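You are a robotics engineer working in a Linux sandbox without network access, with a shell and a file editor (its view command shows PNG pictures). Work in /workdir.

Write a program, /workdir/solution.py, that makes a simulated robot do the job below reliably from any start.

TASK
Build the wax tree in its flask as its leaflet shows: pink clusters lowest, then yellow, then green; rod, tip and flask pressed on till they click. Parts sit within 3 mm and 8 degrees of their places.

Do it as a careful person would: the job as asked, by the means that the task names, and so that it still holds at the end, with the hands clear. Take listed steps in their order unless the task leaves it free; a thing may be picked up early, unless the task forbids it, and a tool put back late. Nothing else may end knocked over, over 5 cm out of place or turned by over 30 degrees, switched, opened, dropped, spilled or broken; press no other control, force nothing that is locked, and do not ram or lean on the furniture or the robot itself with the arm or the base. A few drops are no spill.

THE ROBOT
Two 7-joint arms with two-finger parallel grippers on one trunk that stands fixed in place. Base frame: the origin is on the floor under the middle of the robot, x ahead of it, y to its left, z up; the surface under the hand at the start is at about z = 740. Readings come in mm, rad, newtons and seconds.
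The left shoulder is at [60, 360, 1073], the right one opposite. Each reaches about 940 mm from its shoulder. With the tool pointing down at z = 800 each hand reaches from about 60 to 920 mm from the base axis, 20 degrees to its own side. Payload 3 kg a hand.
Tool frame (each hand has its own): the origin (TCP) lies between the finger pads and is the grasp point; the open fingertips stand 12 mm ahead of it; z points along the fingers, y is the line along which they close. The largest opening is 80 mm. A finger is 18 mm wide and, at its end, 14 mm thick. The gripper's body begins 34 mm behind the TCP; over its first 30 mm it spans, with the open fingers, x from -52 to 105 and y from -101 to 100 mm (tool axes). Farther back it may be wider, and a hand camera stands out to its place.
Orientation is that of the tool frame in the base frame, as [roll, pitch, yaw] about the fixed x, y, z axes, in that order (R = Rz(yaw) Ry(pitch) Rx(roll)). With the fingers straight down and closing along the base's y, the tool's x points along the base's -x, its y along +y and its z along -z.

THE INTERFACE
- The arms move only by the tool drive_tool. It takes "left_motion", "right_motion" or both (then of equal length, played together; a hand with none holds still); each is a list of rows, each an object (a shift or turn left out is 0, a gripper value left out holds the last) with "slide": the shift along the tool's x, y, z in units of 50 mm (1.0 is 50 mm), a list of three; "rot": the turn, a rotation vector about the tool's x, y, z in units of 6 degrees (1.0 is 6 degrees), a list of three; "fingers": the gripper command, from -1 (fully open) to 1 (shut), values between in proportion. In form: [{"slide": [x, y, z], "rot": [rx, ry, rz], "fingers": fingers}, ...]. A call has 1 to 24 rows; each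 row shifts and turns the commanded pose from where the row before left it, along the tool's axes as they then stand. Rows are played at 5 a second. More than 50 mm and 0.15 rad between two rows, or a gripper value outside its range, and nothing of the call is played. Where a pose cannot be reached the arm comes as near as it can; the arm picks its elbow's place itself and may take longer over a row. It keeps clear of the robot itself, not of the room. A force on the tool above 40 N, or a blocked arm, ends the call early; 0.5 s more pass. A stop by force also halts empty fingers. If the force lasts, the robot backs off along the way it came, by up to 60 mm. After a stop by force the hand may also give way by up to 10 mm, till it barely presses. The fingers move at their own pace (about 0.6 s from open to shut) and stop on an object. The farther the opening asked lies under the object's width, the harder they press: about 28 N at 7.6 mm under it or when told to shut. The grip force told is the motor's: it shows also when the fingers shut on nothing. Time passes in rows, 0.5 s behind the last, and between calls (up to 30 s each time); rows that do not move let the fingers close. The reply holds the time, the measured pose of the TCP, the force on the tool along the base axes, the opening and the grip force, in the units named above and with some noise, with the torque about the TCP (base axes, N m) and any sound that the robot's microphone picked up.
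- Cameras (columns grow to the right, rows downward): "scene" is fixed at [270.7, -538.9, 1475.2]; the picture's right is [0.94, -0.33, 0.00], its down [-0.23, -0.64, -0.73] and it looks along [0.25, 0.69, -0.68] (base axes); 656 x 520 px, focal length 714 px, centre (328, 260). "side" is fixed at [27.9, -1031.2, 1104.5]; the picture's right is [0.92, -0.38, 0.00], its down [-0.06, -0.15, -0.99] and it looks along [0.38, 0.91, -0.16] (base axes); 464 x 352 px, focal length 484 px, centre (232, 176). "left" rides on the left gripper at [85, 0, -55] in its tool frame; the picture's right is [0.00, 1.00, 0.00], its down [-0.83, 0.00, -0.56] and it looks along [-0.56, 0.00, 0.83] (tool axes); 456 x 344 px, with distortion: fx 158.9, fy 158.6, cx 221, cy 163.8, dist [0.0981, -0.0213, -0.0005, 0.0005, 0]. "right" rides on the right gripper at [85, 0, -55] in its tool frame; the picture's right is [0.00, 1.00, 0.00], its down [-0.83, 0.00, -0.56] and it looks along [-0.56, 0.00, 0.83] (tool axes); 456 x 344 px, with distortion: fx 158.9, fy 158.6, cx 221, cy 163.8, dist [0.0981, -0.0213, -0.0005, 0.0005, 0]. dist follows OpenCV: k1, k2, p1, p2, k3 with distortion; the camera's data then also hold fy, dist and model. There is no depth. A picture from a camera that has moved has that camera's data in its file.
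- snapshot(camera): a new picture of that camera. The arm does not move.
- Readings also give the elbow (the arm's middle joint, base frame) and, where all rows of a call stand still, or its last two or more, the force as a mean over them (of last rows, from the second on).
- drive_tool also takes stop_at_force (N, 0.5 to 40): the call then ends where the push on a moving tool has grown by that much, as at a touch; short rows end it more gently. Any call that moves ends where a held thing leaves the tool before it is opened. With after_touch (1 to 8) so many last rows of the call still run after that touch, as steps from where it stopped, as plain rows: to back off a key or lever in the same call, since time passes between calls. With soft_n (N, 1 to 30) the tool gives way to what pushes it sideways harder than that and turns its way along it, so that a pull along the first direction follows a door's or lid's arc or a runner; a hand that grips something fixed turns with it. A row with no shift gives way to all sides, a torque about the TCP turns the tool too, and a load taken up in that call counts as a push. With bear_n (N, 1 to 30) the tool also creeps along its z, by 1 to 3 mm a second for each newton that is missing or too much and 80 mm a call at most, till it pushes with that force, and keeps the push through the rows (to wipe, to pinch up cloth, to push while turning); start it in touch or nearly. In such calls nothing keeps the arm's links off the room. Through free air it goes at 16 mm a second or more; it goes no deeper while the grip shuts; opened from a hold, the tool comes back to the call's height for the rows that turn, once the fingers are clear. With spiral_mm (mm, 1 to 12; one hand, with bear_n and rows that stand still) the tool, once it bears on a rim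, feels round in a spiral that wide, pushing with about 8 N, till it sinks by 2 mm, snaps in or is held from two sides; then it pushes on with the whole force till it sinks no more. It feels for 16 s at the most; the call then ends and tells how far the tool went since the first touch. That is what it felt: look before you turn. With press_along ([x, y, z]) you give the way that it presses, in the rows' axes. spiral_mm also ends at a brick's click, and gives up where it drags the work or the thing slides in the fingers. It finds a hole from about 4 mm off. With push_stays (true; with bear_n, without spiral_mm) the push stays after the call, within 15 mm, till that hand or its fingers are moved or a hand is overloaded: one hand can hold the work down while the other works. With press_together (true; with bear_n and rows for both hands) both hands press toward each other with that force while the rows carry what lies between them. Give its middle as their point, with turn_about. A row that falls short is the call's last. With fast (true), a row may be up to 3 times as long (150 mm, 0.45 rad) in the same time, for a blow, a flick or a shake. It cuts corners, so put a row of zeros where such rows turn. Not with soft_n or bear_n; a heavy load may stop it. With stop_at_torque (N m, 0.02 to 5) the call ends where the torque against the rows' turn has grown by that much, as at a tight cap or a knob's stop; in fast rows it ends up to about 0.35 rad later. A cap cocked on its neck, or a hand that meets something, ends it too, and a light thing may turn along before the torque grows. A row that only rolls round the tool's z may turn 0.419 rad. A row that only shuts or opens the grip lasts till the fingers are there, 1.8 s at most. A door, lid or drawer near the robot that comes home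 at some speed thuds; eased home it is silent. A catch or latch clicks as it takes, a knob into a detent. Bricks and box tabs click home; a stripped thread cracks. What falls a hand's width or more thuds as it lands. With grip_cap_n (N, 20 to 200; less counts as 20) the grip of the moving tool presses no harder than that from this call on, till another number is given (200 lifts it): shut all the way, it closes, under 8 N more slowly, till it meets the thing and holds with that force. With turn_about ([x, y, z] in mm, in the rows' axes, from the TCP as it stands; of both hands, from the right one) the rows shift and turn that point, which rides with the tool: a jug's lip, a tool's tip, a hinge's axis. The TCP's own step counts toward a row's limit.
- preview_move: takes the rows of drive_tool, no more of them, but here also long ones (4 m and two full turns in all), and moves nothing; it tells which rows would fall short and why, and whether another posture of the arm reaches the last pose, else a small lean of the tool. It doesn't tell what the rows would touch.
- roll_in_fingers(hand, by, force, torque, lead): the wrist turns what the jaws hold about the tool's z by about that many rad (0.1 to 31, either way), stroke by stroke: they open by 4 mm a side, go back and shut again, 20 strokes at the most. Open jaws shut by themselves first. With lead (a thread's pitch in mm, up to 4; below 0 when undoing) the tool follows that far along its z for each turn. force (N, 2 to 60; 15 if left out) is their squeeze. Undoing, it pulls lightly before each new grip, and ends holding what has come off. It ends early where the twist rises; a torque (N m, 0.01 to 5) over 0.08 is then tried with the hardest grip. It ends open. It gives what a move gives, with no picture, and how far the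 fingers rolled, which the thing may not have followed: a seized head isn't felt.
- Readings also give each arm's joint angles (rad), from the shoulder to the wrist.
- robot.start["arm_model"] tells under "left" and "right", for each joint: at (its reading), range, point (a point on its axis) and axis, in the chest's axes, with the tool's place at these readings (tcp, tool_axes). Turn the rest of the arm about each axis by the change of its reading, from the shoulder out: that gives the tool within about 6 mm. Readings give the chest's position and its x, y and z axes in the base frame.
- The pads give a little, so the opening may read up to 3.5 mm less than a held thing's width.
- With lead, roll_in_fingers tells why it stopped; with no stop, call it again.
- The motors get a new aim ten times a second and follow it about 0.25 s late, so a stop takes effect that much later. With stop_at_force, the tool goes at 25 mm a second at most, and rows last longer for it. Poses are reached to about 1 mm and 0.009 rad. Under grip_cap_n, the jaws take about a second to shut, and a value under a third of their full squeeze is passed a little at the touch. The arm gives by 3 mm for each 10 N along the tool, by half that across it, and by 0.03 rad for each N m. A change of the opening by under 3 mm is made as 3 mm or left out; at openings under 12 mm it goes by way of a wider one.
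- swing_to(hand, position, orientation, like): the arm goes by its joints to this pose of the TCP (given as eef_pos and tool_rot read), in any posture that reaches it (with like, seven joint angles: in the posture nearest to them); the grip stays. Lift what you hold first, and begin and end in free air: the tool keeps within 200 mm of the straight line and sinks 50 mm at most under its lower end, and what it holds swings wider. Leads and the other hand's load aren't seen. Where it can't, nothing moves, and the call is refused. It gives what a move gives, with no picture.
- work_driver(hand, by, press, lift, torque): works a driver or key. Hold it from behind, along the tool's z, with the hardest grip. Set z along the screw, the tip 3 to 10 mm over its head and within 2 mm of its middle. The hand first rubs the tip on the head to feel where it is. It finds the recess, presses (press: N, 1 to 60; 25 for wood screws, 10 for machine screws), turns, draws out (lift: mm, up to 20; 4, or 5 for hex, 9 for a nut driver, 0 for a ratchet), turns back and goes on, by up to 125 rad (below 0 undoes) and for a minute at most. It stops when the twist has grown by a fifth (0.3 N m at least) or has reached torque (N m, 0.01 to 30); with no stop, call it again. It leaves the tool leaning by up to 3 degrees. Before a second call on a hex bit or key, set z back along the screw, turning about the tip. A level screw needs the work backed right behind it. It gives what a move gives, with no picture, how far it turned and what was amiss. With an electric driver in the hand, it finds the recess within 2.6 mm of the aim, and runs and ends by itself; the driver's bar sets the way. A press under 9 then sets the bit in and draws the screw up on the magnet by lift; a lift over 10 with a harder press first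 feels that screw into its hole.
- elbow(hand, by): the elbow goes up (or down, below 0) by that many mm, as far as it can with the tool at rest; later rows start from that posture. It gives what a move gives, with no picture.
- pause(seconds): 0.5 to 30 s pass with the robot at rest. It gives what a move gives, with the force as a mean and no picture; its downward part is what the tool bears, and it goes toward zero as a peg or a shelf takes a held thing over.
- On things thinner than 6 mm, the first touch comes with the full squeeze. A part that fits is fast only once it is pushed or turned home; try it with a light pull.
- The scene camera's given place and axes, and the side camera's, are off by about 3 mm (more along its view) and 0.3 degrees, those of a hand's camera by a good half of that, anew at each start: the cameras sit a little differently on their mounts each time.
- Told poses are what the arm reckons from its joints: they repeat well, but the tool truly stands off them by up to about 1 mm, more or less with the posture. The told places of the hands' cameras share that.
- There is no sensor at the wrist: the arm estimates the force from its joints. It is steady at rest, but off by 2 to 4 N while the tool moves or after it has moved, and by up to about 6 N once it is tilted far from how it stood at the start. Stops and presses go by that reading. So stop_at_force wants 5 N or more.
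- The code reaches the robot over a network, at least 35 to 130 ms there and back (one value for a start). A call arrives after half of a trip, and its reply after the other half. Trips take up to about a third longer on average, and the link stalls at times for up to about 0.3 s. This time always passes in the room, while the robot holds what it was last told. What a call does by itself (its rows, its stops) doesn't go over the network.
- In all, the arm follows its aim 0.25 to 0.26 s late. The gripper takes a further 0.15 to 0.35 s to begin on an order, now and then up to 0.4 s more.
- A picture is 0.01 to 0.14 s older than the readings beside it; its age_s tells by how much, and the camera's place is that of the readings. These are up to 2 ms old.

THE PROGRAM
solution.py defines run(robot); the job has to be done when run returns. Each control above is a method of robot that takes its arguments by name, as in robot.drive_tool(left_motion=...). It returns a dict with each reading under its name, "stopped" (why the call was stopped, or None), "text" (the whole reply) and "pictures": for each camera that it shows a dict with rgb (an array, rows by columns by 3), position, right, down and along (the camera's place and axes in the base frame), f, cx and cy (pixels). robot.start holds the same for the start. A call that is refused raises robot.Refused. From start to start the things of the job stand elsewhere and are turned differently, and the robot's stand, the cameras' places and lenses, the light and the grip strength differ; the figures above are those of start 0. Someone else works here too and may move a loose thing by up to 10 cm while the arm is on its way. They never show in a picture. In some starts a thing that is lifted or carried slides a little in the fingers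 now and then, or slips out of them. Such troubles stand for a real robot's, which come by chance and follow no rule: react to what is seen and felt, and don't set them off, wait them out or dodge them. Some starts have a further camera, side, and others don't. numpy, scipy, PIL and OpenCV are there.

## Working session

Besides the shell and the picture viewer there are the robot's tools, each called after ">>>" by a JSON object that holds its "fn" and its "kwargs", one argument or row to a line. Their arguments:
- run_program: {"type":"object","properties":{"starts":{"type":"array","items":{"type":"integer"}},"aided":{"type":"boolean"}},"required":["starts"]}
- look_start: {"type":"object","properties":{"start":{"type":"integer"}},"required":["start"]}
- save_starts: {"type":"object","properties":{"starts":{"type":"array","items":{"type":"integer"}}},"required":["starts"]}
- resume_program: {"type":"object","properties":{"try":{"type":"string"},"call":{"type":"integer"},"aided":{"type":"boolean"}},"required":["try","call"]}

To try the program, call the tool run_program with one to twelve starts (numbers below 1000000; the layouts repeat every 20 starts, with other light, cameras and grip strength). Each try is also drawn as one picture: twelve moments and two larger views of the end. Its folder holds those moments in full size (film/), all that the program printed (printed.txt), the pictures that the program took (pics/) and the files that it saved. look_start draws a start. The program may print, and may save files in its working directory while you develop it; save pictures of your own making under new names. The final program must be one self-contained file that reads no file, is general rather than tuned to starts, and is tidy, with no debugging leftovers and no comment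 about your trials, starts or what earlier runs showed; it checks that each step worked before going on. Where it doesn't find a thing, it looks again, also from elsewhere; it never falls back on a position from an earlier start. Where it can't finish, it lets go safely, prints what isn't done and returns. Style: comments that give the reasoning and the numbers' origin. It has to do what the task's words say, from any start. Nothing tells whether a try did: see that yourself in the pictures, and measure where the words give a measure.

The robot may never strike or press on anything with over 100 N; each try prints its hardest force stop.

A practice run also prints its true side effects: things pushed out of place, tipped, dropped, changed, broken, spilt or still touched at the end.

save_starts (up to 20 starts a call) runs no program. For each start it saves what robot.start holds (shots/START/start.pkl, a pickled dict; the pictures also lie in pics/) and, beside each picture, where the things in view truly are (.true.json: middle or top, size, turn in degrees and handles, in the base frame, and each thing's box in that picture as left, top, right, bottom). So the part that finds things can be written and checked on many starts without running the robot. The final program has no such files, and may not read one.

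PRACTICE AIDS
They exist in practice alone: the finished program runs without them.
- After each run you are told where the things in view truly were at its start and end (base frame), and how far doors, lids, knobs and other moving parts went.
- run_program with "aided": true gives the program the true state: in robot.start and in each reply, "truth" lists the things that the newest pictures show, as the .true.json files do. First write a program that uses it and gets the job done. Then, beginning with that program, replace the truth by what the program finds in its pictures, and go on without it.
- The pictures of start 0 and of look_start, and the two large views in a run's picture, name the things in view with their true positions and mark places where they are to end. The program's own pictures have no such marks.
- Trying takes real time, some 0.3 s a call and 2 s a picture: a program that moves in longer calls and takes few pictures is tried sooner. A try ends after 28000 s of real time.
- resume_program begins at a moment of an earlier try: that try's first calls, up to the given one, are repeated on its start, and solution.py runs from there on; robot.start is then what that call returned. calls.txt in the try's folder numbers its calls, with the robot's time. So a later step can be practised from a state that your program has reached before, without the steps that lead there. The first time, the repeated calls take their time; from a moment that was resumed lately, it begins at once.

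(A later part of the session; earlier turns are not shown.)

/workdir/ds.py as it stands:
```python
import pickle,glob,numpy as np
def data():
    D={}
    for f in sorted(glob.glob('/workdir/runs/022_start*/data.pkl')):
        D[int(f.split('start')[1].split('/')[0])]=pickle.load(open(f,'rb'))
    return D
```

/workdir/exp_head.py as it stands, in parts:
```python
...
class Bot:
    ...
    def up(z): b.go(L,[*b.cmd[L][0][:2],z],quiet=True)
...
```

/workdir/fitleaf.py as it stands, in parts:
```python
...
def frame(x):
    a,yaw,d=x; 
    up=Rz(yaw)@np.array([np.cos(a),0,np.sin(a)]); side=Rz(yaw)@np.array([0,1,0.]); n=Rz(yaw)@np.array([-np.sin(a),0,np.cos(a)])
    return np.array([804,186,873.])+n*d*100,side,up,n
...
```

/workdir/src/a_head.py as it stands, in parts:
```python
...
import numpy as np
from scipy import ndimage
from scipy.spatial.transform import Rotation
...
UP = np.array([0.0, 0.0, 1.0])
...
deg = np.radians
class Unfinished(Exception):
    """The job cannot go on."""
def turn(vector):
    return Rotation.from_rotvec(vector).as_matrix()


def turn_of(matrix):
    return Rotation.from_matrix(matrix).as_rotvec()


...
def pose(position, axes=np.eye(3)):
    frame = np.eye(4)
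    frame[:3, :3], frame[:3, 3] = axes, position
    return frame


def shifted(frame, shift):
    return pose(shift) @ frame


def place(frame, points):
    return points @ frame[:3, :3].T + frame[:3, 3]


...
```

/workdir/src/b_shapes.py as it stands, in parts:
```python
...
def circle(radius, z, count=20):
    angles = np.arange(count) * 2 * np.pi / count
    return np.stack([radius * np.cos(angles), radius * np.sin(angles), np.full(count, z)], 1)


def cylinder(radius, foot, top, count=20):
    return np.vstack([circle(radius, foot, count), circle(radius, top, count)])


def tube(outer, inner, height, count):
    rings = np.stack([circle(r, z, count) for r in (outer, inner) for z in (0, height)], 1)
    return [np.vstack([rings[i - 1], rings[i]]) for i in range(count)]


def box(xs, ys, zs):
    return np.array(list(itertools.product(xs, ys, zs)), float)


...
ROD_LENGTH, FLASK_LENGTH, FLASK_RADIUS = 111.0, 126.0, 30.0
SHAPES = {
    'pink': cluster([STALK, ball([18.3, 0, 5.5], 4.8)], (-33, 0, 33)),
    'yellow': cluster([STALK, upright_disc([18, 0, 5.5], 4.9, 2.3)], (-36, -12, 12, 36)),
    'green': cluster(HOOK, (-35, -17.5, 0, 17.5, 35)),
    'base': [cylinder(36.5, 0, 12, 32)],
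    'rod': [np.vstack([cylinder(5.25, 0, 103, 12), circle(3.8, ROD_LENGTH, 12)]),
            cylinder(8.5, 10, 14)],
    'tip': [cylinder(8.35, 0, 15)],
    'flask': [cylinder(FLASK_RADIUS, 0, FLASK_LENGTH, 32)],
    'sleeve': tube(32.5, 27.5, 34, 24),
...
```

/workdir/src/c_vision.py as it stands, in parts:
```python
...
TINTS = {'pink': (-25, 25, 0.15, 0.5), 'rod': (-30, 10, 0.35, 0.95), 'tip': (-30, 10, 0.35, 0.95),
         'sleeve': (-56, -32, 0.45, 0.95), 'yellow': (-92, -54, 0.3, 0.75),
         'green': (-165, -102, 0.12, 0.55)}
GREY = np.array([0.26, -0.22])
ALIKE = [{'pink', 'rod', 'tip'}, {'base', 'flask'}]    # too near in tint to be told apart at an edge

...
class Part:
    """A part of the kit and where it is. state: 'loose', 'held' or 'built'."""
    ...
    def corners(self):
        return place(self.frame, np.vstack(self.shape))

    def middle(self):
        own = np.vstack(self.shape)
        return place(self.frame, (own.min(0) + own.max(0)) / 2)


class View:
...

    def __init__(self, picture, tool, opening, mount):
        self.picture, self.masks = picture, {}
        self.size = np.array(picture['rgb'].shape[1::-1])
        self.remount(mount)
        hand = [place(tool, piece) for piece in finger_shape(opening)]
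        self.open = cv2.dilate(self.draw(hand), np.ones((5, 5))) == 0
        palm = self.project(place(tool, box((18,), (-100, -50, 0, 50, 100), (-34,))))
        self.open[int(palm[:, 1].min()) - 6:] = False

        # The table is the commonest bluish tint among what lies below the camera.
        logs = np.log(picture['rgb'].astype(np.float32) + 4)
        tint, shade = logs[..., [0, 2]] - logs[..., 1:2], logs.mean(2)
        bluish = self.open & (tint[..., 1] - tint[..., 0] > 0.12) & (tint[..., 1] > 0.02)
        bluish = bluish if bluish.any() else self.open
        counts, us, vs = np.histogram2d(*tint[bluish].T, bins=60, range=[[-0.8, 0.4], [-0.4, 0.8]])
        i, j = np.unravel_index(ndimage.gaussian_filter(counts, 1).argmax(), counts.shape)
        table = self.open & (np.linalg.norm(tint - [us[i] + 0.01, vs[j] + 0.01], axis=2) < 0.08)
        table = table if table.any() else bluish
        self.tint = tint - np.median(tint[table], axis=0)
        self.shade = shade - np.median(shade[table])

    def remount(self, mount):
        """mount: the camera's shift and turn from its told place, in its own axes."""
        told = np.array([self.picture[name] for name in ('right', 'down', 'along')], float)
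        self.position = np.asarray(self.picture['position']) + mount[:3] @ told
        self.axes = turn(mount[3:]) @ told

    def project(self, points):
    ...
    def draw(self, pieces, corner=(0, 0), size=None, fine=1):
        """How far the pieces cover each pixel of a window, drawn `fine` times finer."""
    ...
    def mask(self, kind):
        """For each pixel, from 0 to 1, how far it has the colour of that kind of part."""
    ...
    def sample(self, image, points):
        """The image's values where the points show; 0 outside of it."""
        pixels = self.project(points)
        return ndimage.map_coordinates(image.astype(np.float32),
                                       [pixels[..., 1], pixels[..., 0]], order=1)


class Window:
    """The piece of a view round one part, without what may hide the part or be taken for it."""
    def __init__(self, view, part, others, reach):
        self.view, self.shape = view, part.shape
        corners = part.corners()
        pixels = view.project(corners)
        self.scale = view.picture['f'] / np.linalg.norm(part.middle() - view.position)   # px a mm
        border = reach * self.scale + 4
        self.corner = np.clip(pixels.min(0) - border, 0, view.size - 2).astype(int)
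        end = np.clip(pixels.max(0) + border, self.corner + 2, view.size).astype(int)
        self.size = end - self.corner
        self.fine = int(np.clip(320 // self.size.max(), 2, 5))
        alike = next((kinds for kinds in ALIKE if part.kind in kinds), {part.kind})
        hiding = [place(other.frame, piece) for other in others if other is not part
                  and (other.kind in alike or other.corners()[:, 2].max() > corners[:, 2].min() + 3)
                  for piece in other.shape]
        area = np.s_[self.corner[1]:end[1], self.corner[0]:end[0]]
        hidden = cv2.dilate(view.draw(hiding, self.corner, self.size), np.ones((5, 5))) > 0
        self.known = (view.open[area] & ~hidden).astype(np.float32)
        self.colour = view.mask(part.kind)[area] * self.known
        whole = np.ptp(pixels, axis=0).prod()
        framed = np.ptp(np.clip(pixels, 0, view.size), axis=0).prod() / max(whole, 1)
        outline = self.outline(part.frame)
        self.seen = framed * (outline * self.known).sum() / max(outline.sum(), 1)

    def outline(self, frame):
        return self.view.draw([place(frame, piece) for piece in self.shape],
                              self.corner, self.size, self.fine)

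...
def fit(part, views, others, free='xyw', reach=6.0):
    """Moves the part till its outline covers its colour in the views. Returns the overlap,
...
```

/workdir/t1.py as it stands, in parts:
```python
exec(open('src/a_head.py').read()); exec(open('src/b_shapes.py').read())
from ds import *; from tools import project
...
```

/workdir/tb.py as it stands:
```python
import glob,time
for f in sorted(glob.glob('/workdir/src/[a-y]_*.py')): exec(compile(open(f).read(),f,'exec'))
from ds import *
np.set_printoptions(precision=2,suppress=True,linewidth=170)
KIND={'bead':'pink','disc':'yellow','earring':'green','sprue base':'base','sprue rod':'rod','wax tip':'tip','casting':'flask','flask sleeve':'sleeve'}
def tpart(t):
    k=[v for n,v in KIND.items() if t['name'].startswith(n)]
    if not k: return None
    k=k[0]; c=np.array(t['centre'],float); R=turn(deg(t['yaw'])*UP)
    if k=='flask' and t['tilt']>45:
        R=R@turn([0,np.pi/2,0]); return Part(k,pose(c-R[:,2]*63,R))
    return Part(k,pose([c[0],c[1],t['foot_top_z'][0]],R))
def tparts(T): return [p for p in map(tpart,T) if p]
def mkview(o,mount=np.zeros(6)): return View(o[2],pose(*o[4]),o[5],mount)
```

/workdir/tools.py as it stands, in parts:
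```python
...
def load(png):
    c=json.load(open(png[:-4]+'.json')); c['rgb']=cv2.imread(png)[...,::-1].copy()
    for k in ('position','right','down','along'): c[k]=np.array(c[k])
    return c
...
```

View /workdir/v/a.png

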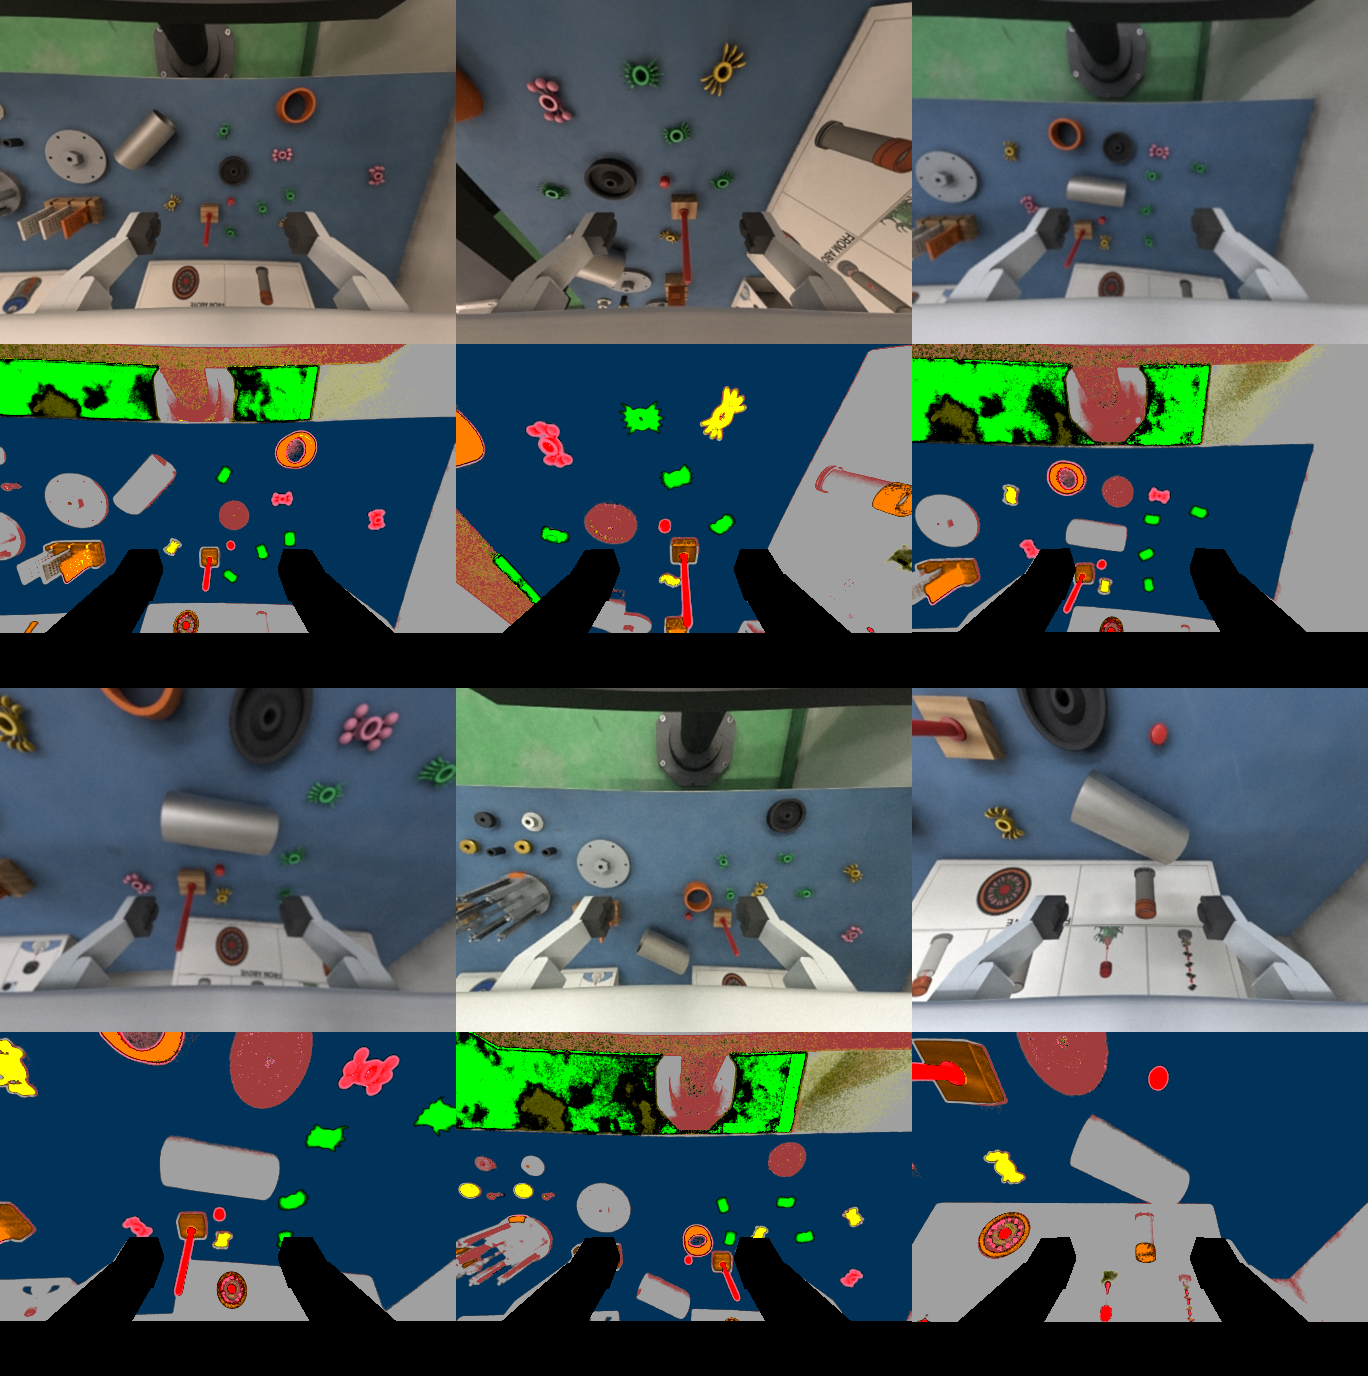

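```bash
cd /workdir && sed -i 's/^from scipy import ndimage$/from scipy import ndimage, optimize/' src/a_head.py && cat >> src/c_vision.py <<'E'


def calibrate(views, parts):
    """The camera's offset on its mount: that which makes the views agree on the small parts."""
    marks = [part for part in parts if part.kind in ('pink', 'yellow', 'green', 'tip')]
    sightings = []
    for view, (index, mark) in itertools.product(views, enumerate(marks)):
        probe = Part(mark.kind, mark.frame)
        others = [part for part in parts if part is not mark]
        if Window(view, probe, others, 0).seen > 0.95 and fit(probe, [view], others, 'xy') > 0.6:
            sightings.append((view, index, view.project(probe.middle())))
    middles = np.array([mark.middle() for mark in marks])

    def misfit(values):
        for view in views:
            view.remount(values[:6])
        points = middles + np.pad(values[6:].reshape(-1, 2), ((0, 0), (0, 1)))
        errors = [(view.project(points[index]) - pixel) / 0.3 for view, index, pixel in sightings]
        # The mount is told to be off by some 2 mm and 0.2 degrees.
        return np.concatenate(errors + [values[:3] / 2, values[3:6] / deg(0.3), values[6:] / 10])

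    return optimize.least_squares(misfit, np.zeros(6 + 2 * len(marks)), loss='soft_l1',
                                  x_scale='jac').x[:6]
E
cat > t3.py <<'E'
exec(open('tb.py').read())
D=data(); E={}; rng=np.random.default_rng(0); M={}
for s,d in D.items():
    t0=time.time()
    cal=[o for o in d if o[0]=='cal']; T=[]
    for o in cal:
        for t in o[3]:
            if not any(t['name']==u['name'] and np.hypot(*(np.array(t['centre'])-u['centre'])[:2])<5 for u in T): T.append(t)
    parts=tparts(T)
    m=calibrate([mkview(o) for o in cal],parts); m2=calibrate([mkview(o) for o in d[:10]],parts)
    print(s,m[:3],np.degrees(m[3:]),m2[:3],np.degrees(m2[3:]),round(time.time()-t0,1)); M[s]=m2
    for name,mm in (('raw',np.zeros(6)),('cal',m),('cal2',m2)):
      for o in d[10:]:
        v=mkview(o,mm); P=tparts(o[3])
        for p in P:
            if np.linalg.norm(p.middle()[:2]-o[4][0][:2])>8: continue
            F=p.frame.copy(); q=Part(p.kind,shifted(F,[*rng.normal(0,2,2),0])@pose([0,0,0],turn(UP*rng.normal(0,.1)*(p.kind!='flask'))))
            sc=fit(q,[v],[x for x in P if x is not p],'xyw' if p.kind in('pink','yellow','green','flask') else 'xy')
            if sc is None: print('none',p.kind); continue
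            e=o[4][1].T@(q.middle()-p.middle()); dy=np.degrees(turn_of(q.frame[:3,:3]@F[:3,:3].T)[2])
            E.setdefault((p.kind,o[0],name),[]).append([e[0],e[1],dy,sc])
for k in sorted(E):
    x=np.array(E[k]); print(k,len(x),'mean',x.mean(0),'sd',x.std(0),'max',np.abs(x[:,:3]).max(0),'minsc',x[:,3].min().round(2))
pickle.dump(M,open('mounts.pkl','wb'))
E
time python3 t3.py
```

```text
100 [ 0.82  0.29 -0.1 ] [0.05 0.01 0.04] [ 0.64  0.19 -0.69] [ 0.1  -0.02 -0.06] 1.8
101 [-0.52  1.43 -0.23] [-0.1   0.01 -0.  ] [-0.67  1.41 -1.4 ] [-0.02 -0.07  0.1 ] 1.8
105 [-0.51 -0.01  0.05] [ 0.01 -0.04 -0.07] [-0.99 -0.18 -0.06] [ 0.06 -0.16 -0.13] 1.7
107 [ 1.4   1.4  -0.16] [ 0.15 -0.07  0.01] [ 0.94  0.98 -0.43] [ 0.26 -0.22  0.12] 1.9
109 [0.64 2.69 0.27] [ 0.05 -0.06  0.  ] [0.76 3.02 0.33] [-0.03 -0.08  0.08] 1.8
111 [-0.47  4.25  1.56] [ 0.22 -0.09 -0.07] [-0.5   3.49  5.22] [ 0.21 -0.19  0.14] 1.9
113 [0.87 2.48 0.82] [-0.07  0.03  0.05] [0.56 2.05 2.83] [-0.05 -0.07  0.04] 1.8
114 [0.06 1.82 0.4 ] [ 0.17 -0.09 -0.04] [-0.07  2.    0.68] [ 0.1  -0.14  0.01] 1.9
116 [ 1.02  0.77 -0.22] [ 0.2  -0.06  0.01] [ 1.22  0.86 -1.22] [ 0.23 -0.06  0.11] 2.0
119 [0.65 3.25 0.78] [-0.03  0.12  0.1 ] [0.37 2.74 3.21] [-0.03  0.07  0.03] 2.0
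('base', 'base', 'cal') 10 mean [-1.02  0.   -4.21  0.98] sd [0.5  0.43 4.47 0.01] max [2.02 0.84 8.76] minsc 0.97
('base', 'base', 'cal2') 10 mean [-1.09  0.08  0.14  0.98] sd [0.48 0.41 6.29 0.01] max [1.99 0.73 8.44] minsc 0.97
('base', 'base', 'raw') 10 mean [ 1.19 -0.48 -0.83  0.98] sd [1.6  0.75 4.12 0.01] max [ 5.14  2.2  11.1 ] minsc 0.97
('flask', 'casting', 'cal') 7 mean [-2.02 -0.2   4.56  0.93] sd [ 0.66  1.22 15.79  0.05] max [ 2.81  2.31 42.77] minsc 0.86
('flask', 'casting', 'cal2') 7 mean [-2.21 -0.04  4.56  0.93] sd [ 0.77  1.01 15.85  0.05] max [ 3.5   1.37 42.89] minsc 0.86
('flask', 'casting', 'raw') 7 mean [ 0.17 -0.64  4.49  0.92] sd [ 2.1   1.37 15.82  0.05] max [ 3.85  2.38 42.75] minsc 0.86
('green', 'near', 'cal') 10 mean [-0.88  0.24  0.23  0.92] sd [0.95 0.27 0.57 0.02] max [2.42 0.58 1.26] minsc 0.88
('green', 'near', 'cal2') 10 mean [-0.61  0.25  0.21  0.92] sd [0.46 0.22 0.58 0.01] max [1.25 0.47 1.35] minsc 0.9
('green', 'near', 'raw') 10 mean [ 1.74 -0.2   0.21  0.92] sd [1.37 0.72 0.55 0.01] max [3.63 1.14 0.99] minsc 0.89
('pink', 'near', 'cal') 5 mean [-0.98  0.05 -0.2   0.89] sd [1.04 0.56 0.42 0.02] max [2.7  1.14 0.87] minsc 0.87
('pink', 'near', 'cal2') 5 mean [-0.49 -0.03 -0.07  0.91] sd [0.69 0.58 0.43 0.01] max [1.6  1.1  0.82] minsc 0.9
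('pink', 'near', 'raw') 5 mean [ 1.7  -0.08 -0.01  0.9 ] sd [1.9  0.66 0.43 0.01] max [4.57 0.94 0.69] minsc 0.89
('rod', 'rod', 'cal') 10 mean [-0.82 -0.39  0.42  0.96] sd [0.67 0.4  7.02 0.01] max [ 2.08  0.79 11.23] minsc 0.95
('rod', 'rod', 'cal2') 10 mean [-0.74 -0.37  1.15  0.96] sd [0.65 0.38 4.62 0.01] max [1.97 0.74 7.27] minsc 0.95
('rod', 'rod', 'raw') 10 mean [ 1.57 -0.84  1.05  0.96] sd [1.52 0.81 7.65 0.01] max [ 5.21  2.04 10.9 ] minsc 0.95
('sleeve', 'sleeve', 'cal') 10 mean [-1.18  0.17 -0.04  0.91] sd [0.74 0.33 4.91 0.  ] max [2.84 0.64 8.67] minsc 0.91
('sleeve', 'sleeve', 'cal2') 10 mean [-1.22  0.23  1.5   0.91] sd [0.71 0.32 5.09 0.  ] max [ 2.79  0.69 11.46] minsc 0.91
('sleeve', 'sleeve', 'raw') 10 mean [ 1.04 -0.31 -0.58  0.91] sd [1.8  0.9  4.51 0.  ] max [5.07 2.09 9.04] minsc 0.91
('tip', 'tip', 'cal') 10 mean [ 0.43 -0.36 -2.61  0.95] sd [0.53 0.53 7.36 0.01] max [ 0.99  1.13 16.82] minsc 0.94
('tip', 'tip', 'cal2') 10 mean [ 0.4  -0.3   2.97  0.95] sd [0.51 0.53 4.3  0.  ] max [0.99 1.15 9.97] minsc 0.94
('tip', 'tip', 'raw') 10 mean [ 2.7  -0.85 -0.44  0.95] sd [1.74 0.88 6.15 0.01] max [ 6.56  2.53 10.39] minsc 0.94
('yellow', 'near', 'cal') 9 mean [-0.91 -0.   -0.02  0.94] sd [1.   0.52 0.42 0.01] max [2.61 1.09 0.75] minsc 0.92
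('yellow', 'near', 'cal2') 9 mean [-0.61 -0.01  0.13  0.94] sd [0.51 0.44 0.4  0.01] max [1.46 1.09 0.62] minsc 0.92
('yellow', 'near', 'raw') 9 mean [ 1.95 -0.56  0.05  0.94] sd [0.96 0.83 0.4  0.01] max [3.88 1.78 0.7 ] minsc 0.91
real	0m26.019s
user	0m25.207s
sys	0m0.947s
```

```bash
cd /workdir && python3 - <<'E'
s=open('src/b_shapes.py').read()
s=s.replace('''def tube(outer''','''def lathed(profile, count):
    """A round body from (radius, height) pairs, in short pieces that bend with the lens."""
    return [np.vstack([circle(*low, count), circle(*high, count)])
            for low, high in zip(profile, profile[1:])]


def tube(outer''')
s=s.replace('''    'rod': [np.vstack([cylinder(5.25, 0, 103, 12), circle(3.8, ROD_LENGTH, 12)]),
            cylinder(8.5, 10, 14)],
''','''    'rod': [cylinder(8.5, 10, 14)] + lathed([(5.25, z) for z in np.arange(4, 104, 11)]
                                            + [(3.8, ROD_LENGTH)], 12),
''')
s=s.replace('''[cylinder(FLASK_RADIUS, 0, FLASK_LENGTH, 32)]''','''lathed([(FLASK_RADIUS, z) for z in np.linspace(0, FLASK_LENGTH, 10)], 28)''')
open('src/b_shapes.py','w').write(s)
s=open('src/c_vision.py').read()
s=s.replace('''    def __init__(self, picture, tool, opening, mount):
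        self.picture, self.masks = picture, {}''','''    def __init__(self, picture, tool, opening, mount):
        self.picture, self.masks, self.scenery = picture, {}, []''')
s=s.replace('''                  for piece in other.shape]
''','''                  for piece in other.shape]
        if part.kind not in TINTS:
            hiding += view.scenery      # the wall and the leaflet are grey too
''')
open('src/c_vision.py','w').write(s)
E
cat > src/d_room.py <<'E'


# ------------------------------------------------------------------------------------------ room
CELL = 5.0
GRID = np.stack(np.meshgrid(np.arange(150, 1150, CELL), np.arange(-550, 800, CELL), [0.0],
                            indexing='ij'), -1)[:, :, 0]
LEAFLET_SLOPE = deg(61.5)       # the leaflets stand like tents, with their faces at this slope
KIT_WIDTH = 800.0               # this kit lies within that of the table's left end; another follows


class Room:
    """What stays where it is: the table's edges, the wall, the leaflets and other people's things."""

    def __init__(self, views):
        ground = GRID + TABLE * UP
        free = np.max([view.sample(view.mask('table'), ground) for view in views], axis=0) > 0.5
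        xs, ys = GRID[:, 0, 0], GRID[0, :, 1]
        rows = np.flatnonzero(free[:, (ys > 0) & (ys < 400)].mean(1) > 0.5)
        if len(rows) < 40:
            raise Unfinished('the table is not in view')
        self.front = xs[rows[0]]
        self.left = ys[np.flatnonzero(free[rows[5]:rows[35]].mean(0) > 0.5)[-1]]

        # The leaflet is 420 wide, so its foot hides over half of a band of 700 along the wall.
        band = (ys < self.left) & (ys > self.left - 700)
        foot = rows[35] + np.argmax(free[rows[35]:, band].mean(1) < 0.55)
        strip = free[foot - 5:foot + 5, band]
        edge = strip[0] & ~strip[-1]
        slant, middle = np.polyfit(ys[band][edge], xs[foot - 5] + CELL * strip[:, edge].sum(0), 1)
        self.foot = np.poly1d([np.clip(slant, -0.05, 0.05), middle - CELL / 2])

        # Half-spaces n.p + d > 0 in which the robot has to stay; the wall is 15 beyond the table.
        face = np.array([-1, self.foot[1], 1 / np.tan(LEAFLET_SLOPE)])
        self.walls = np.array([[0, -1, 0, self.left + 15],
                               np.append(face, self.foot[0] - face[2] * TABLE) / np.linalg.norm(face)])
        self.things = np.zeros((0, 3))

    def inside(self, points, margin=0.0):
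        x, y = points[..., 0], points[..., 1]
        return (x > self.front + margin) & (x < self.foot(y) - margin) & (y < self.left - margin)

    def scenery(self):
        """Tiles of the table's plane beyond the leaflets' foot and beyond the left edge."""
        tiles = [box((self.foot(y) - 4, self.foot(y) + 200), (y - 25, y + 25), (TABLE,))
                 for y in np.arange(-500, self.left, 50)]
        return tiles + [box((x - 25, x + 25), (self.left, self.left + 150), (TABLE,))
                        for x in np.arange(self.front, 1100, 50)]

    def map_things(self, views, parts):
        """The tops of all that is neither table nor kit: columns end where a view sees past them."""
        pieces = [place(part.frame, piece) for part in parts for piece in part.shape]
        kit = [cv2.dilate(view.draw(pieces), np.ones((7, 7))) > 0 for view in views]
        columns = GRID[self.inside(GRID, 15)] + TABLE * UP
        tops = []
        for height in np.arange(2, 200, 6):
            points = columns + height * UP
            past = np.max([view.sample(view.mask('table'), points) for view in views], axis=0)
            strange = np.sum([view.sample(view.open & ~known, points)
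                              for view, known in zip(views, kit)], axis=0)
            solid = (past < 0.5) & (strange > 1.5)
            if height > 2:
                tops.append(points[~solid] - 3 * UP)
            columns = columns[solid]
        self.things = np.vstack(tops + [columns + 200 * UP])


def candidates(kind, views, room, count):
    """Places on the table where the views agree on the colour of that kind."""
    heights, radius = {'rod': ((35, 55, 75, 95, 115), 4), 'flask': ((30,), 24), 'base': ((6,), 28),
                       'sleeve': ((17,), 32), 'tip': ((8,), 6)}.get(kind, ((6,), 14))
    colour, shown = (sum(view.sample(image(view), GRID + (TABLE + height) * UP)
                         for view in views for height in heights)
                     for image in (lambda view: view.mask(kind), lambda view: view.open))
    area = room.inside(GRID, 5) & (GRID[..., 1] > room.left - KIT_WIDTH)
    agreed = np.where(room.inside(GRID), colour / np.maximum(shown, 1), 0)
    score = ndimage.gaussian_filter(agreed, 0.6 * radius / CELL)
    peaks = area & (score == ndimage.maximum_filter(score, 7)) & (score > 0.12)
    return GRID[peaks][np.argsort(-score[peaks])[:count]] + TABLE * UP


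def postures(kind, spot):
    """The ways in which a part of that kind may stand or lie at the spot."""
    yaws = [turn(yaw * UP) for yaw in deg(np.arange(0, 180, 22.5))]
    if kind == 'flask':
        lying = [axes @ turn([0, np.pi / 2, 0]) for axes in yaws]
        return [pose(spot)] + [pose(spot + FLASK_RADIUS * UP - axes[:, 2] * FLASK_LENGTH / 2, axes)
                               for axes in lying]
    if kind == 'rod':
        return [pose(spot + 10 * UP)]       # its holder's floor is 10 thick
    return [pose(spot, axes) for axes in (yaws if kind in CLUSTERS else yaws[:1])]


def free_axes(part):
    """What a fit can tell of a part on the table: a round part that stands has no turn to it."""
    return 'xyw' if part.kind in CLUSTERS or abs(part.frame[2, 2]) < 0.5 else 'xy'


def find(kind, count, views, room, others):
    """Up to `count` parts of that kind, the best fits first."""
    found = []
    for spot in candidates(kind, views, room, count + 3):
        part = Part(kind, pose(spot))
        windows = [Window(view, part, others, 70 if kind == 'flask' else 15) for view in views]
        part.frame = max(postures(kind, spot),
                         key=lambda frame: sum(window.overlap(frame) for window in windows))
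        overlap = fit(part, views, others, free_axes(part), 12)
        if overlap is not None and overlap > SURE[kind]:
            found.append((overlap, part))
    parts = []
    for _, part in sorted(found, key=lambda entry: -entry[0]):
        if all(np.linalg.norm(part.middle() - other.middle()) > 20 for other in parts):
            parts.append(part)
    return parts[:count]
E
python3 - <<'E'
s=open('/workdir/src/b_shapes.py').read()
s=s.replace("SHAPES = {","CLUSTERS = ('pink', 'yellow', 'green')\nSHAPES = {")
open('/workdir/src/b_shapes.py','w').write(s)
s=open('/workdir/src/c_vision.py').read()
s=s.replace("ALIKE = [","SURE = dict.fromkeys(SHAPES, 0.3)\nALIKE = [")
open('/workdir/src/c_vision.py','w').write(s)
E
cat > t4.py <<'E'
exec(open('tb.py').read())
D=data(); M=pickle.load(open('mounts.pkl','rb')); ims=[]
KIT=dict(rod=1,base=1,sleeve=1,flask=1,pink=2,tip=1,yellow=2,green=4)
for s,d in D.items():
    t0=time.time(); V=[mkview(o) for o in d[:6]]; room=Room(V)
    for v in V: v.scenery=room.scenery()
    T=[p for o in d[:6] for p in tparts(o[3])]; rod=[p for p in T if p.kind=='rod'][0].middle()
    parts=[]; txt=''
    for k,n in KIT.items():
        f=find(k,n+2,V,room,parts)
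        for i,p in enumerate(f):
            e=min(np.linalg.norm(q.middle()-p.middle()) for q in T if q.kind==k)
            txt+=' %s%s %.2f/%.0f'%('' if i<n else '!',k[:2],fit(p,V,parts,free_axes(p)),e)
        parts+=f[:n]
    room.map_things(V,parts)
    print(s,room.front-rod[0],room.left-rod[1],round(room.foot(200)-rod[0]),round(np.degrees(room.foot[1]),1),len(room.things),round(time.time()-t0,1),txt)
    im=np.zeros((200,270,3),np.uint8)
    for x,y,z in room.things: im[int(199-(x-150)/5),int(269-(y+550)/5)]=(255,min(255,(z-740)*2.5),min(255,(z-740)*5))
    for p in parts:
        for x,y,z in p.corners(): im[int(199-(x-150)/5),int(269-(y+550)/5)]=(0,255,0)
    ims.append(im)
cv2.imwrite('v/a.png',np.vstack([np.hstack(ims[:5]),np.hstack(ims[5:])]))
E
python3 t4.py
```

```text
100 -315.0 510.0 150 1.0 1573 3.6  ro 0.87/1 ba 0.96/1 !ba 0.38/204 sl 0.88/1 !sl 0.30/194 fl 0.96/1 !fl 0.90/712 !fl 0.79/185 pi 0.84/1 pi 0.83/1 !pi 0.57/222 ti 0.87/0 ye 0.83/1 ye 0.78/0 gr 0.89/1 gr 0.89/1 gr 0.89/1 gr 0.84/1
101 -315.0 510.0 162 -0.2 1631 3.3  ro 0.90/1 ba 0.97/1 !ba 0.36/321 sl 0.87/1 fl 0.98/1 !fl 0.69/242 !fl 0.62/712 pi 0.83/0 pi 0.81/0 !pi 0.60/62 ti 0.83/1 ye 0.84/2 ye 0.84/1 gr 0.89/1 gr 0.89/1 gr 0.88/1 gr 0.87/0
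105 -315.0 510.0 150 1.0 1956 3.2  ro 0.88/1 ba 0.97/1 sl 0.90/1 !sl 0.26/307 fl 0.96/1 !fl 0.74/158 pi 0.83/1 pi 0.83/1 !pi 0.61/172 ti 0.89/1 ye 0.86/1 ye 0.82/1 gr 0.91/1 gr 0.90/0 gr 0.90/1 gr 0.85/1
107 -315.0 510.0 127 2.9 1697 3.6  ro 0.74/2 ba 0.94/2 sl 0.85/1 !sl 0.32/250 fl 0.95/1 !fl 0.90/494 !fl 0.73/343 pi 0.77/0 pi 0.74/1 !pi 0.64/183 ti 0.71/1 ye 0.74/4 ye 0.64/1 gr 0.82/4 gr 0.78/1 gr 0.78/2 gr 0.78/2
109 -320.0 515.0 148 -0.4 1571 3.3  ro 0.77/3 ba 0.93/3 !ba 0.24/494 sl 0.88/1 !sl 0.30/125 fl 0.96/2 !fl 0.80/274 pi 0.80/1 pi 0.80/0 !pi 0.60/76 ti 0.76/1 ye 0.81/4 ye 0.79/3 gr 0.85/0 gr 0.84/2 gr 0.82/3 gr 0.79/2Traceback (most recent call last):
  File "/workdir/t4.py", line 13, in <module>
    txt+=' %s%s %.2f/%.0f'%('' if i<n else '!',k[:2],fit(p,V,parts,free_axes(p)),e)
         ~~~~~~~~~~~~~~~~~^~~~~~~~~~~~~~~~~~~~~~~~~~~~~~~~~~~~~~~~~~~~~~~~~~~~~~~~~
TypeError: must be real number, not NoneType
```

View /workdir/v/a.png

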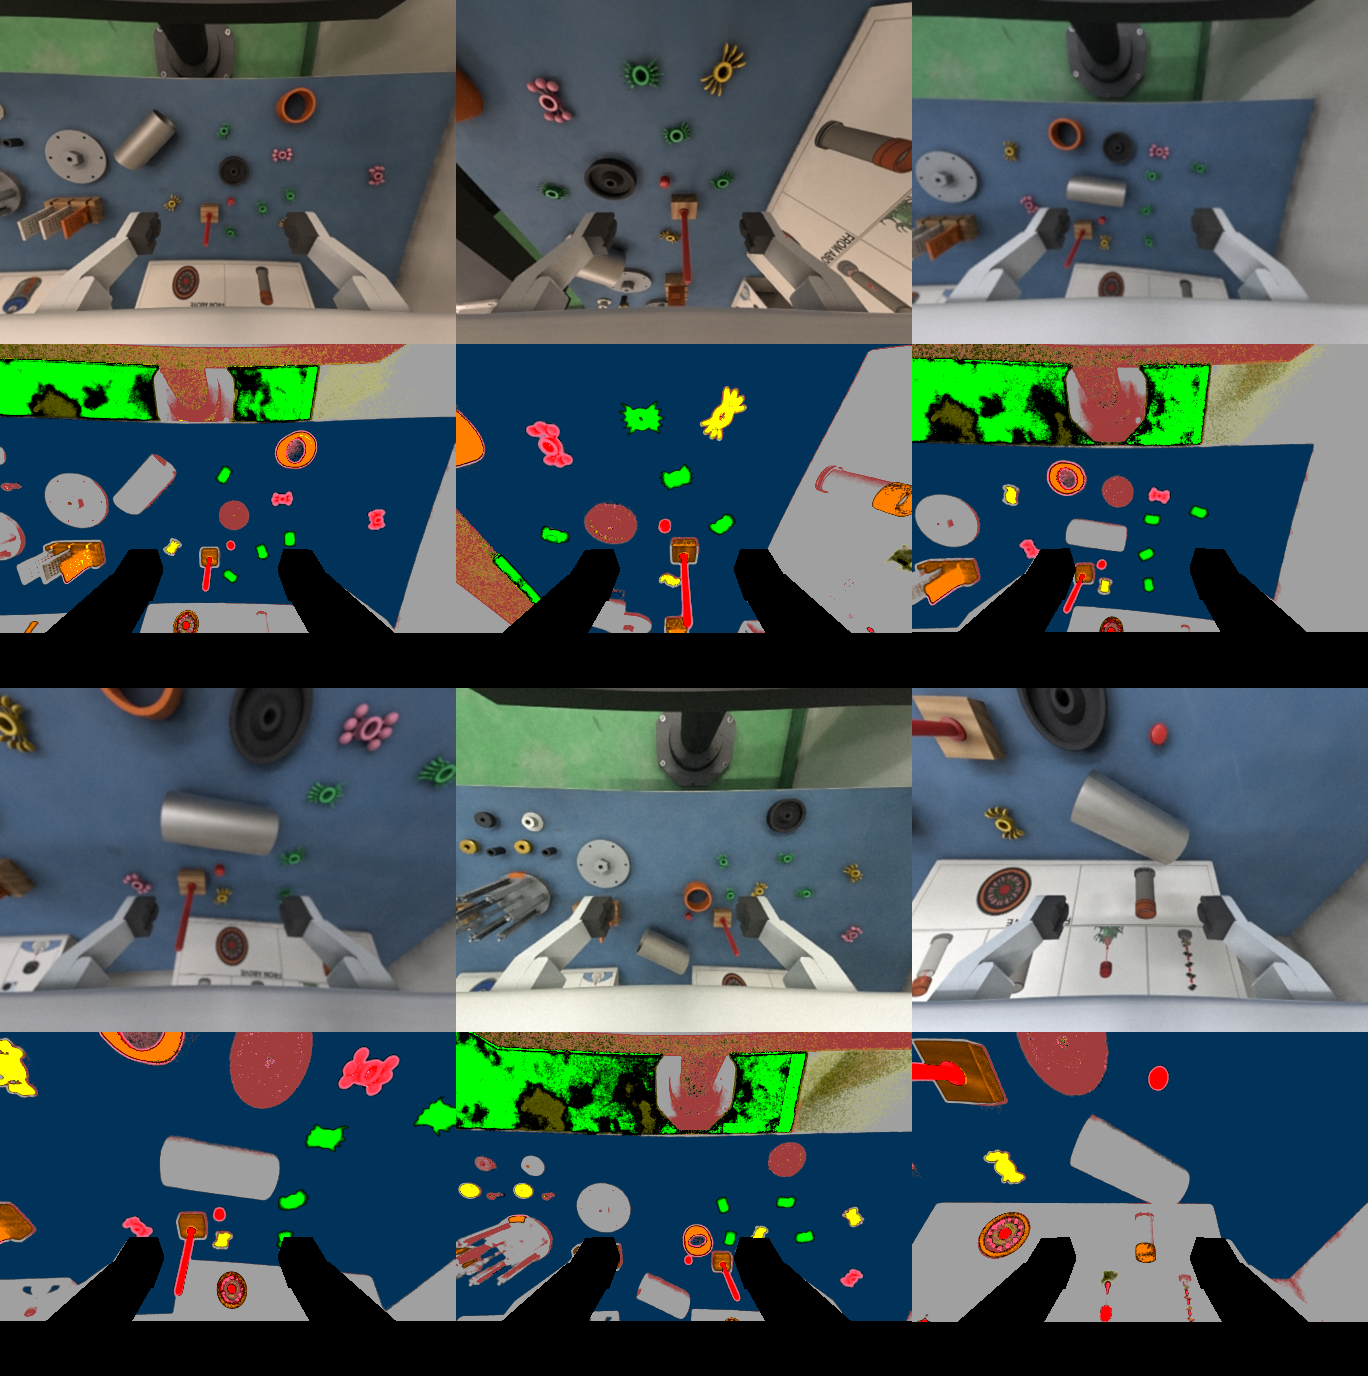

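```bash
cd /workdir && python3 - <<'E'
s=open('/workdir/src/d_room.py').read()
s=s.replace('''        overlap = fit(part, views, others, free_axes(part), 12)
        if overlap is not None and overlap > SURE[kind]:
            found.append((overlap, part))
''','''        fit(part, views, others, free_axes(part), 12)
        windows = [Window(view, part, others, 12) for view in views]
        overlaps = [window.overlap(part.frame) for window in windows if window.seen > 0.55]
        if len(overlaps) > 1 and np.mean(overlaps) > SURE[kind] and room.inside(part.middle(), 5):
            found.append((np.mean(overlaps), part))
''')
open('/workdir/src/d_room.py','w').write(s)
s=open('t4.py').read()
s=s.replace("fit(p,V,parts,free_axes(p)),e)","np.mean([w.overlap(p.frame) for w in [Window(v,p,parts,12) for v in V] if w.seen>.55]),e)")
open('t4.py','w').write(s)
E
python3 t4.py
```

```text
100 -315.0 510.0 150 1.0 1573 3.4  ro 0.88/1 ba 0.96/1 !ba 0.45/204 sl 0.89/1 fl 0.95/1 !fl 0.79/185 pi 0.85/1 pi 0.84/1 !pi 0.60/222 ti 0.87/0 ye 0.84/1 ye 0.78/0 gr 0.89/1 gr 0.89/1 gr 0.89/1 gr 0.84/1
101 -315.0 510.0 162 -0.2 1631 3.3  ro 0.89/1 ba 0.97/1 !ba 0.41/321 sl 0.88/1 fl 0.98/1 !fl 0.69/242 pi 0.84/0 pi 0.82/0 !pi 0.59/62 ti 0.83/1 ye 0.84/2 ye 0.84/1 gr 0.89/1 gr 0.89/1 gr 0.88/1 gr 0.87/0
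105 -315.0 510.0 150 1.0 1956 3.0  ro 0.88/1 ba 0.97/1 sl 0.90/1 fl 0.95/1 !fl 0.71/158 pi 0.84/1 pi 0.83/1 !pi 0.62/172 ti 0.89/1 ye 0.86/1 ye 0.82/1 gr 0.91/1 gr 0.91/0 gr 0.90/1 gr 0.85/1
107 -315.0 510.0 127 2.9 1695 3.3  ro 0.75/2 ba 0.94/2 sl 0.85/1 !sl 0.31/250 fl 0.96/1 !fl 0.69/343 !fl 0.62/41 pi 0.77/0 pi 0.74/1 !pi 0.64/183 ti 0.71/1 ye 0.74/4 ye 0.63/1 gr 0.82/4 gr 0.79/2 gr 0.78/2 gr 0.78/1
109 -320.0 515.0 148 -0.4 1571 3.1  ro 0.75/3 ba 0.93/3 !ba 0.36/494 sl 0.88/1 fl 0.96/2 !fl 0.79/274 pi 0.80/1 pi 0.80/0 !pi 0.61/76 ti 0.76/1 ye 0.82/4 ye 0.79/3 gr 0.86/0 gr 0.84/2 gr 0.83/3 gr 0.78/2
111 -325.0 515.0 163 0.2 1571 3.2  ro 0.62/5 ba 0.92/3 sl 0.83/3 !sl 0.30/178 fl 0.94/4 !fl 0.66/72 pi 0.77/7 pi 0.68/5 !pi 0.58/224 ti 0.68/3 ye 0.77/1 ye 0.70/5 gr 0.85/7 gr 0.79/3 gr 0.78/6 gr 0.76/6
113 -320.0 515.0 162 -1.6 1598 3.0  ro 0.86/2 ba 0.95/2 !ba 0.45/242 sl 0.87/1 fl 0.95/3 !fl 0.68/183 pi 0.84/2 pi 0.81/3 !pi 0.62/260 ti 0.80/0 ye 0.84/2 ye 0.84/1 gr 0.89/2 gr 0.88/3 gr 0.87/3 gr 0.87/1
114 -320.0 510.0 147 1.0 1733 3.1  ro 0.81/1 ba 0.94/1 sl 0.85/1 !sl 0.31/226 fl 0.95/4 !fl 0.76/431 pi 0.81/1 pi 0.80/1 !pi 0.61/153 ti 0.77/1 ye 0.77/2 ye 0.76/1 gr 0.85/1 gr 0.79/2 gr 0.79/2 gr 0.78/2
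116 -320.0 510.0 166 1.0 1676 3.5  ro 0.79/2 ba 0.94/1 sl 0.84/1 !sl 0.31/85 fl 0.97/3 !fl 0.71/279 pi 0.80/1 pi 0.78/2 !pi 0.64/275 ti 0.75/2 ye 0.77/2 ye 0.77/2 gr 0.84/1 gr 0.82/1 gr 0.81/2 gr 0.78/3
119 -320.0 515.0 155 2.9 1613 2.9  ro 0.90/3 !ro 0.43/346 ba 0.93/4 !ba 0.36/515 sl 0.87/3 fl 0.95/4 !fl 0.77/224 pi 0.81/3 pi 0.80/2 !pi 0.60/109 ti 0.81/2 ye 0.81/2 ye 0.80/3 gr 0.88/1 gr 0.88/2 gr 0.87/1 gr 0.85/1
```

View /workdir/v/a.png

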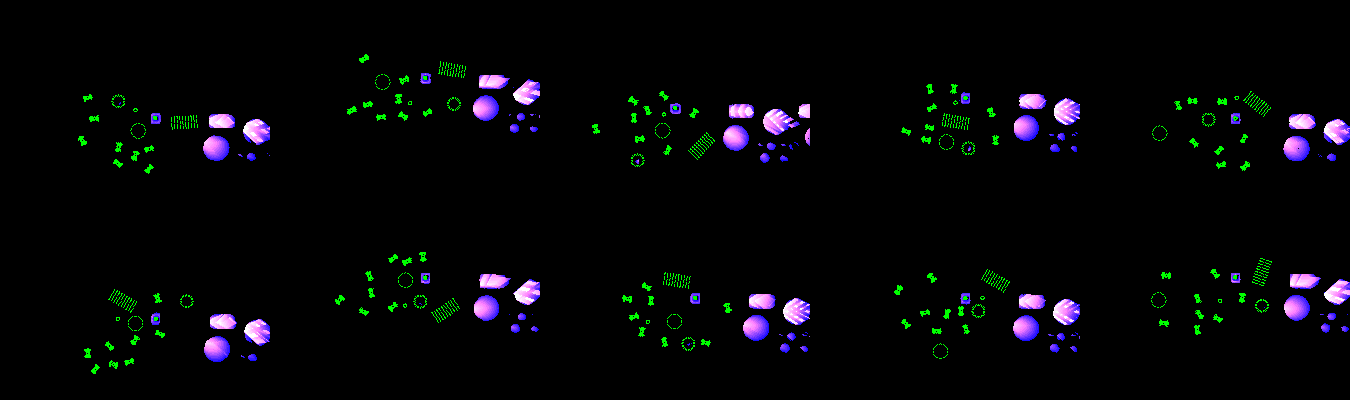

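```bash
cd /workdir && python3 - <<'E'
s=open('/workdir/src/d_room.py').read()
s=s.replace("pieces = [place(part.frame, piece) for part in parts for piece in part.shape]\n        kit = [cv2.dilate(view.draw(pieces),","kit = [cv2.dilate(view.draw([part.corners() for part in parts]),")
s=s.replace("""        strip = free[foot - 5:foot + 5, band]
        edge = strip[0] & ~strip[-1]
        slant, middle = np.polyfit(ys[band][edge], xs[foot - 5] + CELL * strip[:, edge].sum(0), 1)
        self.foot = np.poly1d([np.clip(slant, -0.05, 0.05), middle - CELL / 2])
""","""        strip = free[foot - 7:foot + 7, band]
        edge = strip[0] & ~strip[-1]
        across, depth = ys[band][edge], xs[foot - 7] + CELL * (strip[:, edge].sum(0) - 0.5)
        self.foot = np.poly1d(stats.theilslopes(depth, across, method='joint')[:2])
""")
open('/workdir/src/d_room.py','w').write(s)
s=open('/workdir/src/c_vision.py').read()
s=s.replace("SURE = dict.fromkeys(SHAPES, 0.3)\n","")
open('/workdir/src/c_vision.py','w').write(s)
s=open('/workdir/src/d_room.py').read()
s=s.replace("KIT_WIDTH =","# The least overlap of a find. True ones give 0.7 to 0.95; the other kit's grey plate gives a\n# flask up to 0.8, so that needs more.\nSURE = {**dict.fromkeys(SHAPES, 0.55), 'base': 0.7, 'flask': 0.83}\nKIT_WIDTH =")
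open('/workdir/src/d_room.py','w').write(s)
E
sed -i 's/^from scipy import ndimage, optimize$/from scipy import ndimage, optimize, stats/' src/a_head.py
sed -i 's/pink=2,tip=1/tip=1,pink=2/; s/^KIT=/SURE=dict.fromkeys(SHAPES,.3);KIT=/' t4.py; python3 t4.py | sed 's/ba 0.*ti \(.*\) ye.* ye.*/ti \1/' | cut -c1-150
cat > t5.py <<'E'
exec(open('tb.py').read())
D=data(); M=pickle.load(open('mounts.pkl','rb'))
def sets(kind):
    out=[]
    for s,d in D.items():
        near=[o for o in d[6:] if o[0] not in('survey',)]
        V=[(mkview(o,M[s]),tparts(o[3])) for o in near]
        last=[p for v,P in V[3:4] for p in P if p.kind==kind] or [p for v,P in V for p in P if p.kind==kind][:1]
        for p in last[:2]:
            vs=[(np.linalg.norm(v.position-p.middle()),v,P) for v,P in V if any(q.kind==kind and np.linalg.norm(q.middle()-p.middle())<2 for q in P)]
            vs=[(r,v,[q for q in P if np.linalg.norm(q.middle()-p.middle())>2]) for r,v,P in vs if r<270]
            vs=[x for x in vs if Window(x[1],p,x[2],3).seen>.9]
            if len(vs)>=2: out.append((p,[x[1] for x in vs],vs[0][2]))
    return out
if __name__=='__main__':
  for k in SHAPES:
    E=[]
    for p,V,O in sets(k):
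        q=Part(k,p.frame.copy()); sc=fit(q,V,O,free_axes(q)+'z',3); E.append([*(q.middle()-p.middle()),sc,len(V)])
    E=np.array(E)
    if len(E): print(k,len(E),E.mean(0),E.std(0))
E
python3 t5.py
```

```text
100 -315.0 510.0 150 0.8 1569 3.4  ro 0.88/1 ti 0.56/228 pi 0.85/1 pi 0.84/1
101 -315.0 510.0 162 0.0 1631 3.4  ro 0.89/1 ti 0.54/120 pi 0.84/0 pi 0.82/0
105 -315.0 510.0 148 0.0 1943 3.1  ro 0.88/1 ti 0.56/171 pi 0.84/1 pi 0.83/1
107 -315.0 510.0 138 6.5 1684 3.3  ro 0.75/2 ti 0.51/235 pi 0.77/0 pi 0.74/1
109 -320.0 515.0 148 0.0 1571 3.3  ro 0.75/3 ti 0.51/71 pi 0.80/1 pi 0.80/0
111 -325.0 515.0 162 0.0 1571 3.3  ro 0.62/5 ti 0.47/227 pi 0.77/7 pi 0.68/5
113 -320.0 515.0 162 -1.4 1595 2.9  ro 0.86/2 ti 0.50/253 pi 0.84/2 pi 0.81/3
114 -320.0 510.0 146 1.0 1727 3.1  ro 0.81/1 ti 0.53/154 pi 0.81/1 pi 0.80/1
116 -320.0 510.0 168 0.0 1676 3.3  ro 0.79/2 ti 0.53/421 pi 0.80/1 pi 0.78/2
119 -320.0 515.0 156 3.2 1612 2.6  ro 0.90/3 !ro 0.43/346 ti 0.56/297 pi 0.81/3 pi 0.80/2
pink 8 [-0.33  0.03  1.46  0.86  3.75] [0.71 0.89 0.64 0.03 1.56]
yellow 13 [ 0.11 -0.07  0.25  0.89  4.31] [0.45 0.49 0.26 0.03 1.54]
green 17 [0.19 0.01 0.42 0.88 4.53] [0.42 0.45 0.43 0.02 1.29]
base 8 [0.19 0.07 2.72 0.98 3.38] [0.64 0.3  0.46 0.01 1.65]
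rod 9 [ 0.16 -0.48 -0.11  0.94  2.78] [0.48 0.42 0.27 0.01 1.03]
tip 10 [ 0.22 -0.21 -1.71  0.94  4.4 ] [0.4  0.36 0.73 0.01 1.74]
flask 6 [ 1.01 -0.22  2.77  0.95  2.17] [0.49 0.58 2.91 0.04 0.37]
sleeve 5 [ 0.92 -0.13  0.57  0.92  2.6 ] [0.81 0.44 0.6  0.01 0.49]
```

```bash
cd /workdir && cat > t6.py <<'E'
exec(open('t5.py').read().split("if __name__")[0])
import sys
rows=[]
for k in sys.argv[1:]:
    c=[]
    for p,V,O in sets(k):
        q=Part(k,p.frame.copy()); fit(q,V,O,free_axes(q),3)
        for v in V:
            d=q.middle()-v.position; c.append((np.linalg.norm(d)*(1+abs(d[2])/np.linalg.norm(d)),v,q,O))
    c.sort(key=lambda x:x[0]); ims=[]
    for _,v,q,O in c[:3]:
        w=Window(v,q,O,5); a=np.s_[w.corner[1]:w.corner[1]+w.size[1],w.corner[0]:w.corner[0]+w.size[0]]
        n=260/w.size.max(); up=lambda x,i=cv2.INTER_CUBIC:cv2.resize(x,None,fx=n,fy=n,interpolation=i)
        for im in (np.clip(up(v.picture['rgb'][a][...,::-1])*1.6,0,255).astype(np.uint8),cv2.cvtColor((up(w.colour,0)*200).astype(np.uint8),8)):
            im=np.ascontiguousarray(im); cv2.drawContours(im,cv2.findContours((up(w.outline(q.frame))>.5).astype(np.uint8),1,1)[0],-1,(255,255,0))
            o=np.zeros((262,262,3),np.uint8); o[:im.shape[0],:im.shape[1]]=im; ims.append(o)
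    rows.append(np.hstack(ims))
cv2.imwrite('v/a.png',np.vstack(rows))
E
python3 t6.py tip base pink rod green
```

```text
(no output)
```

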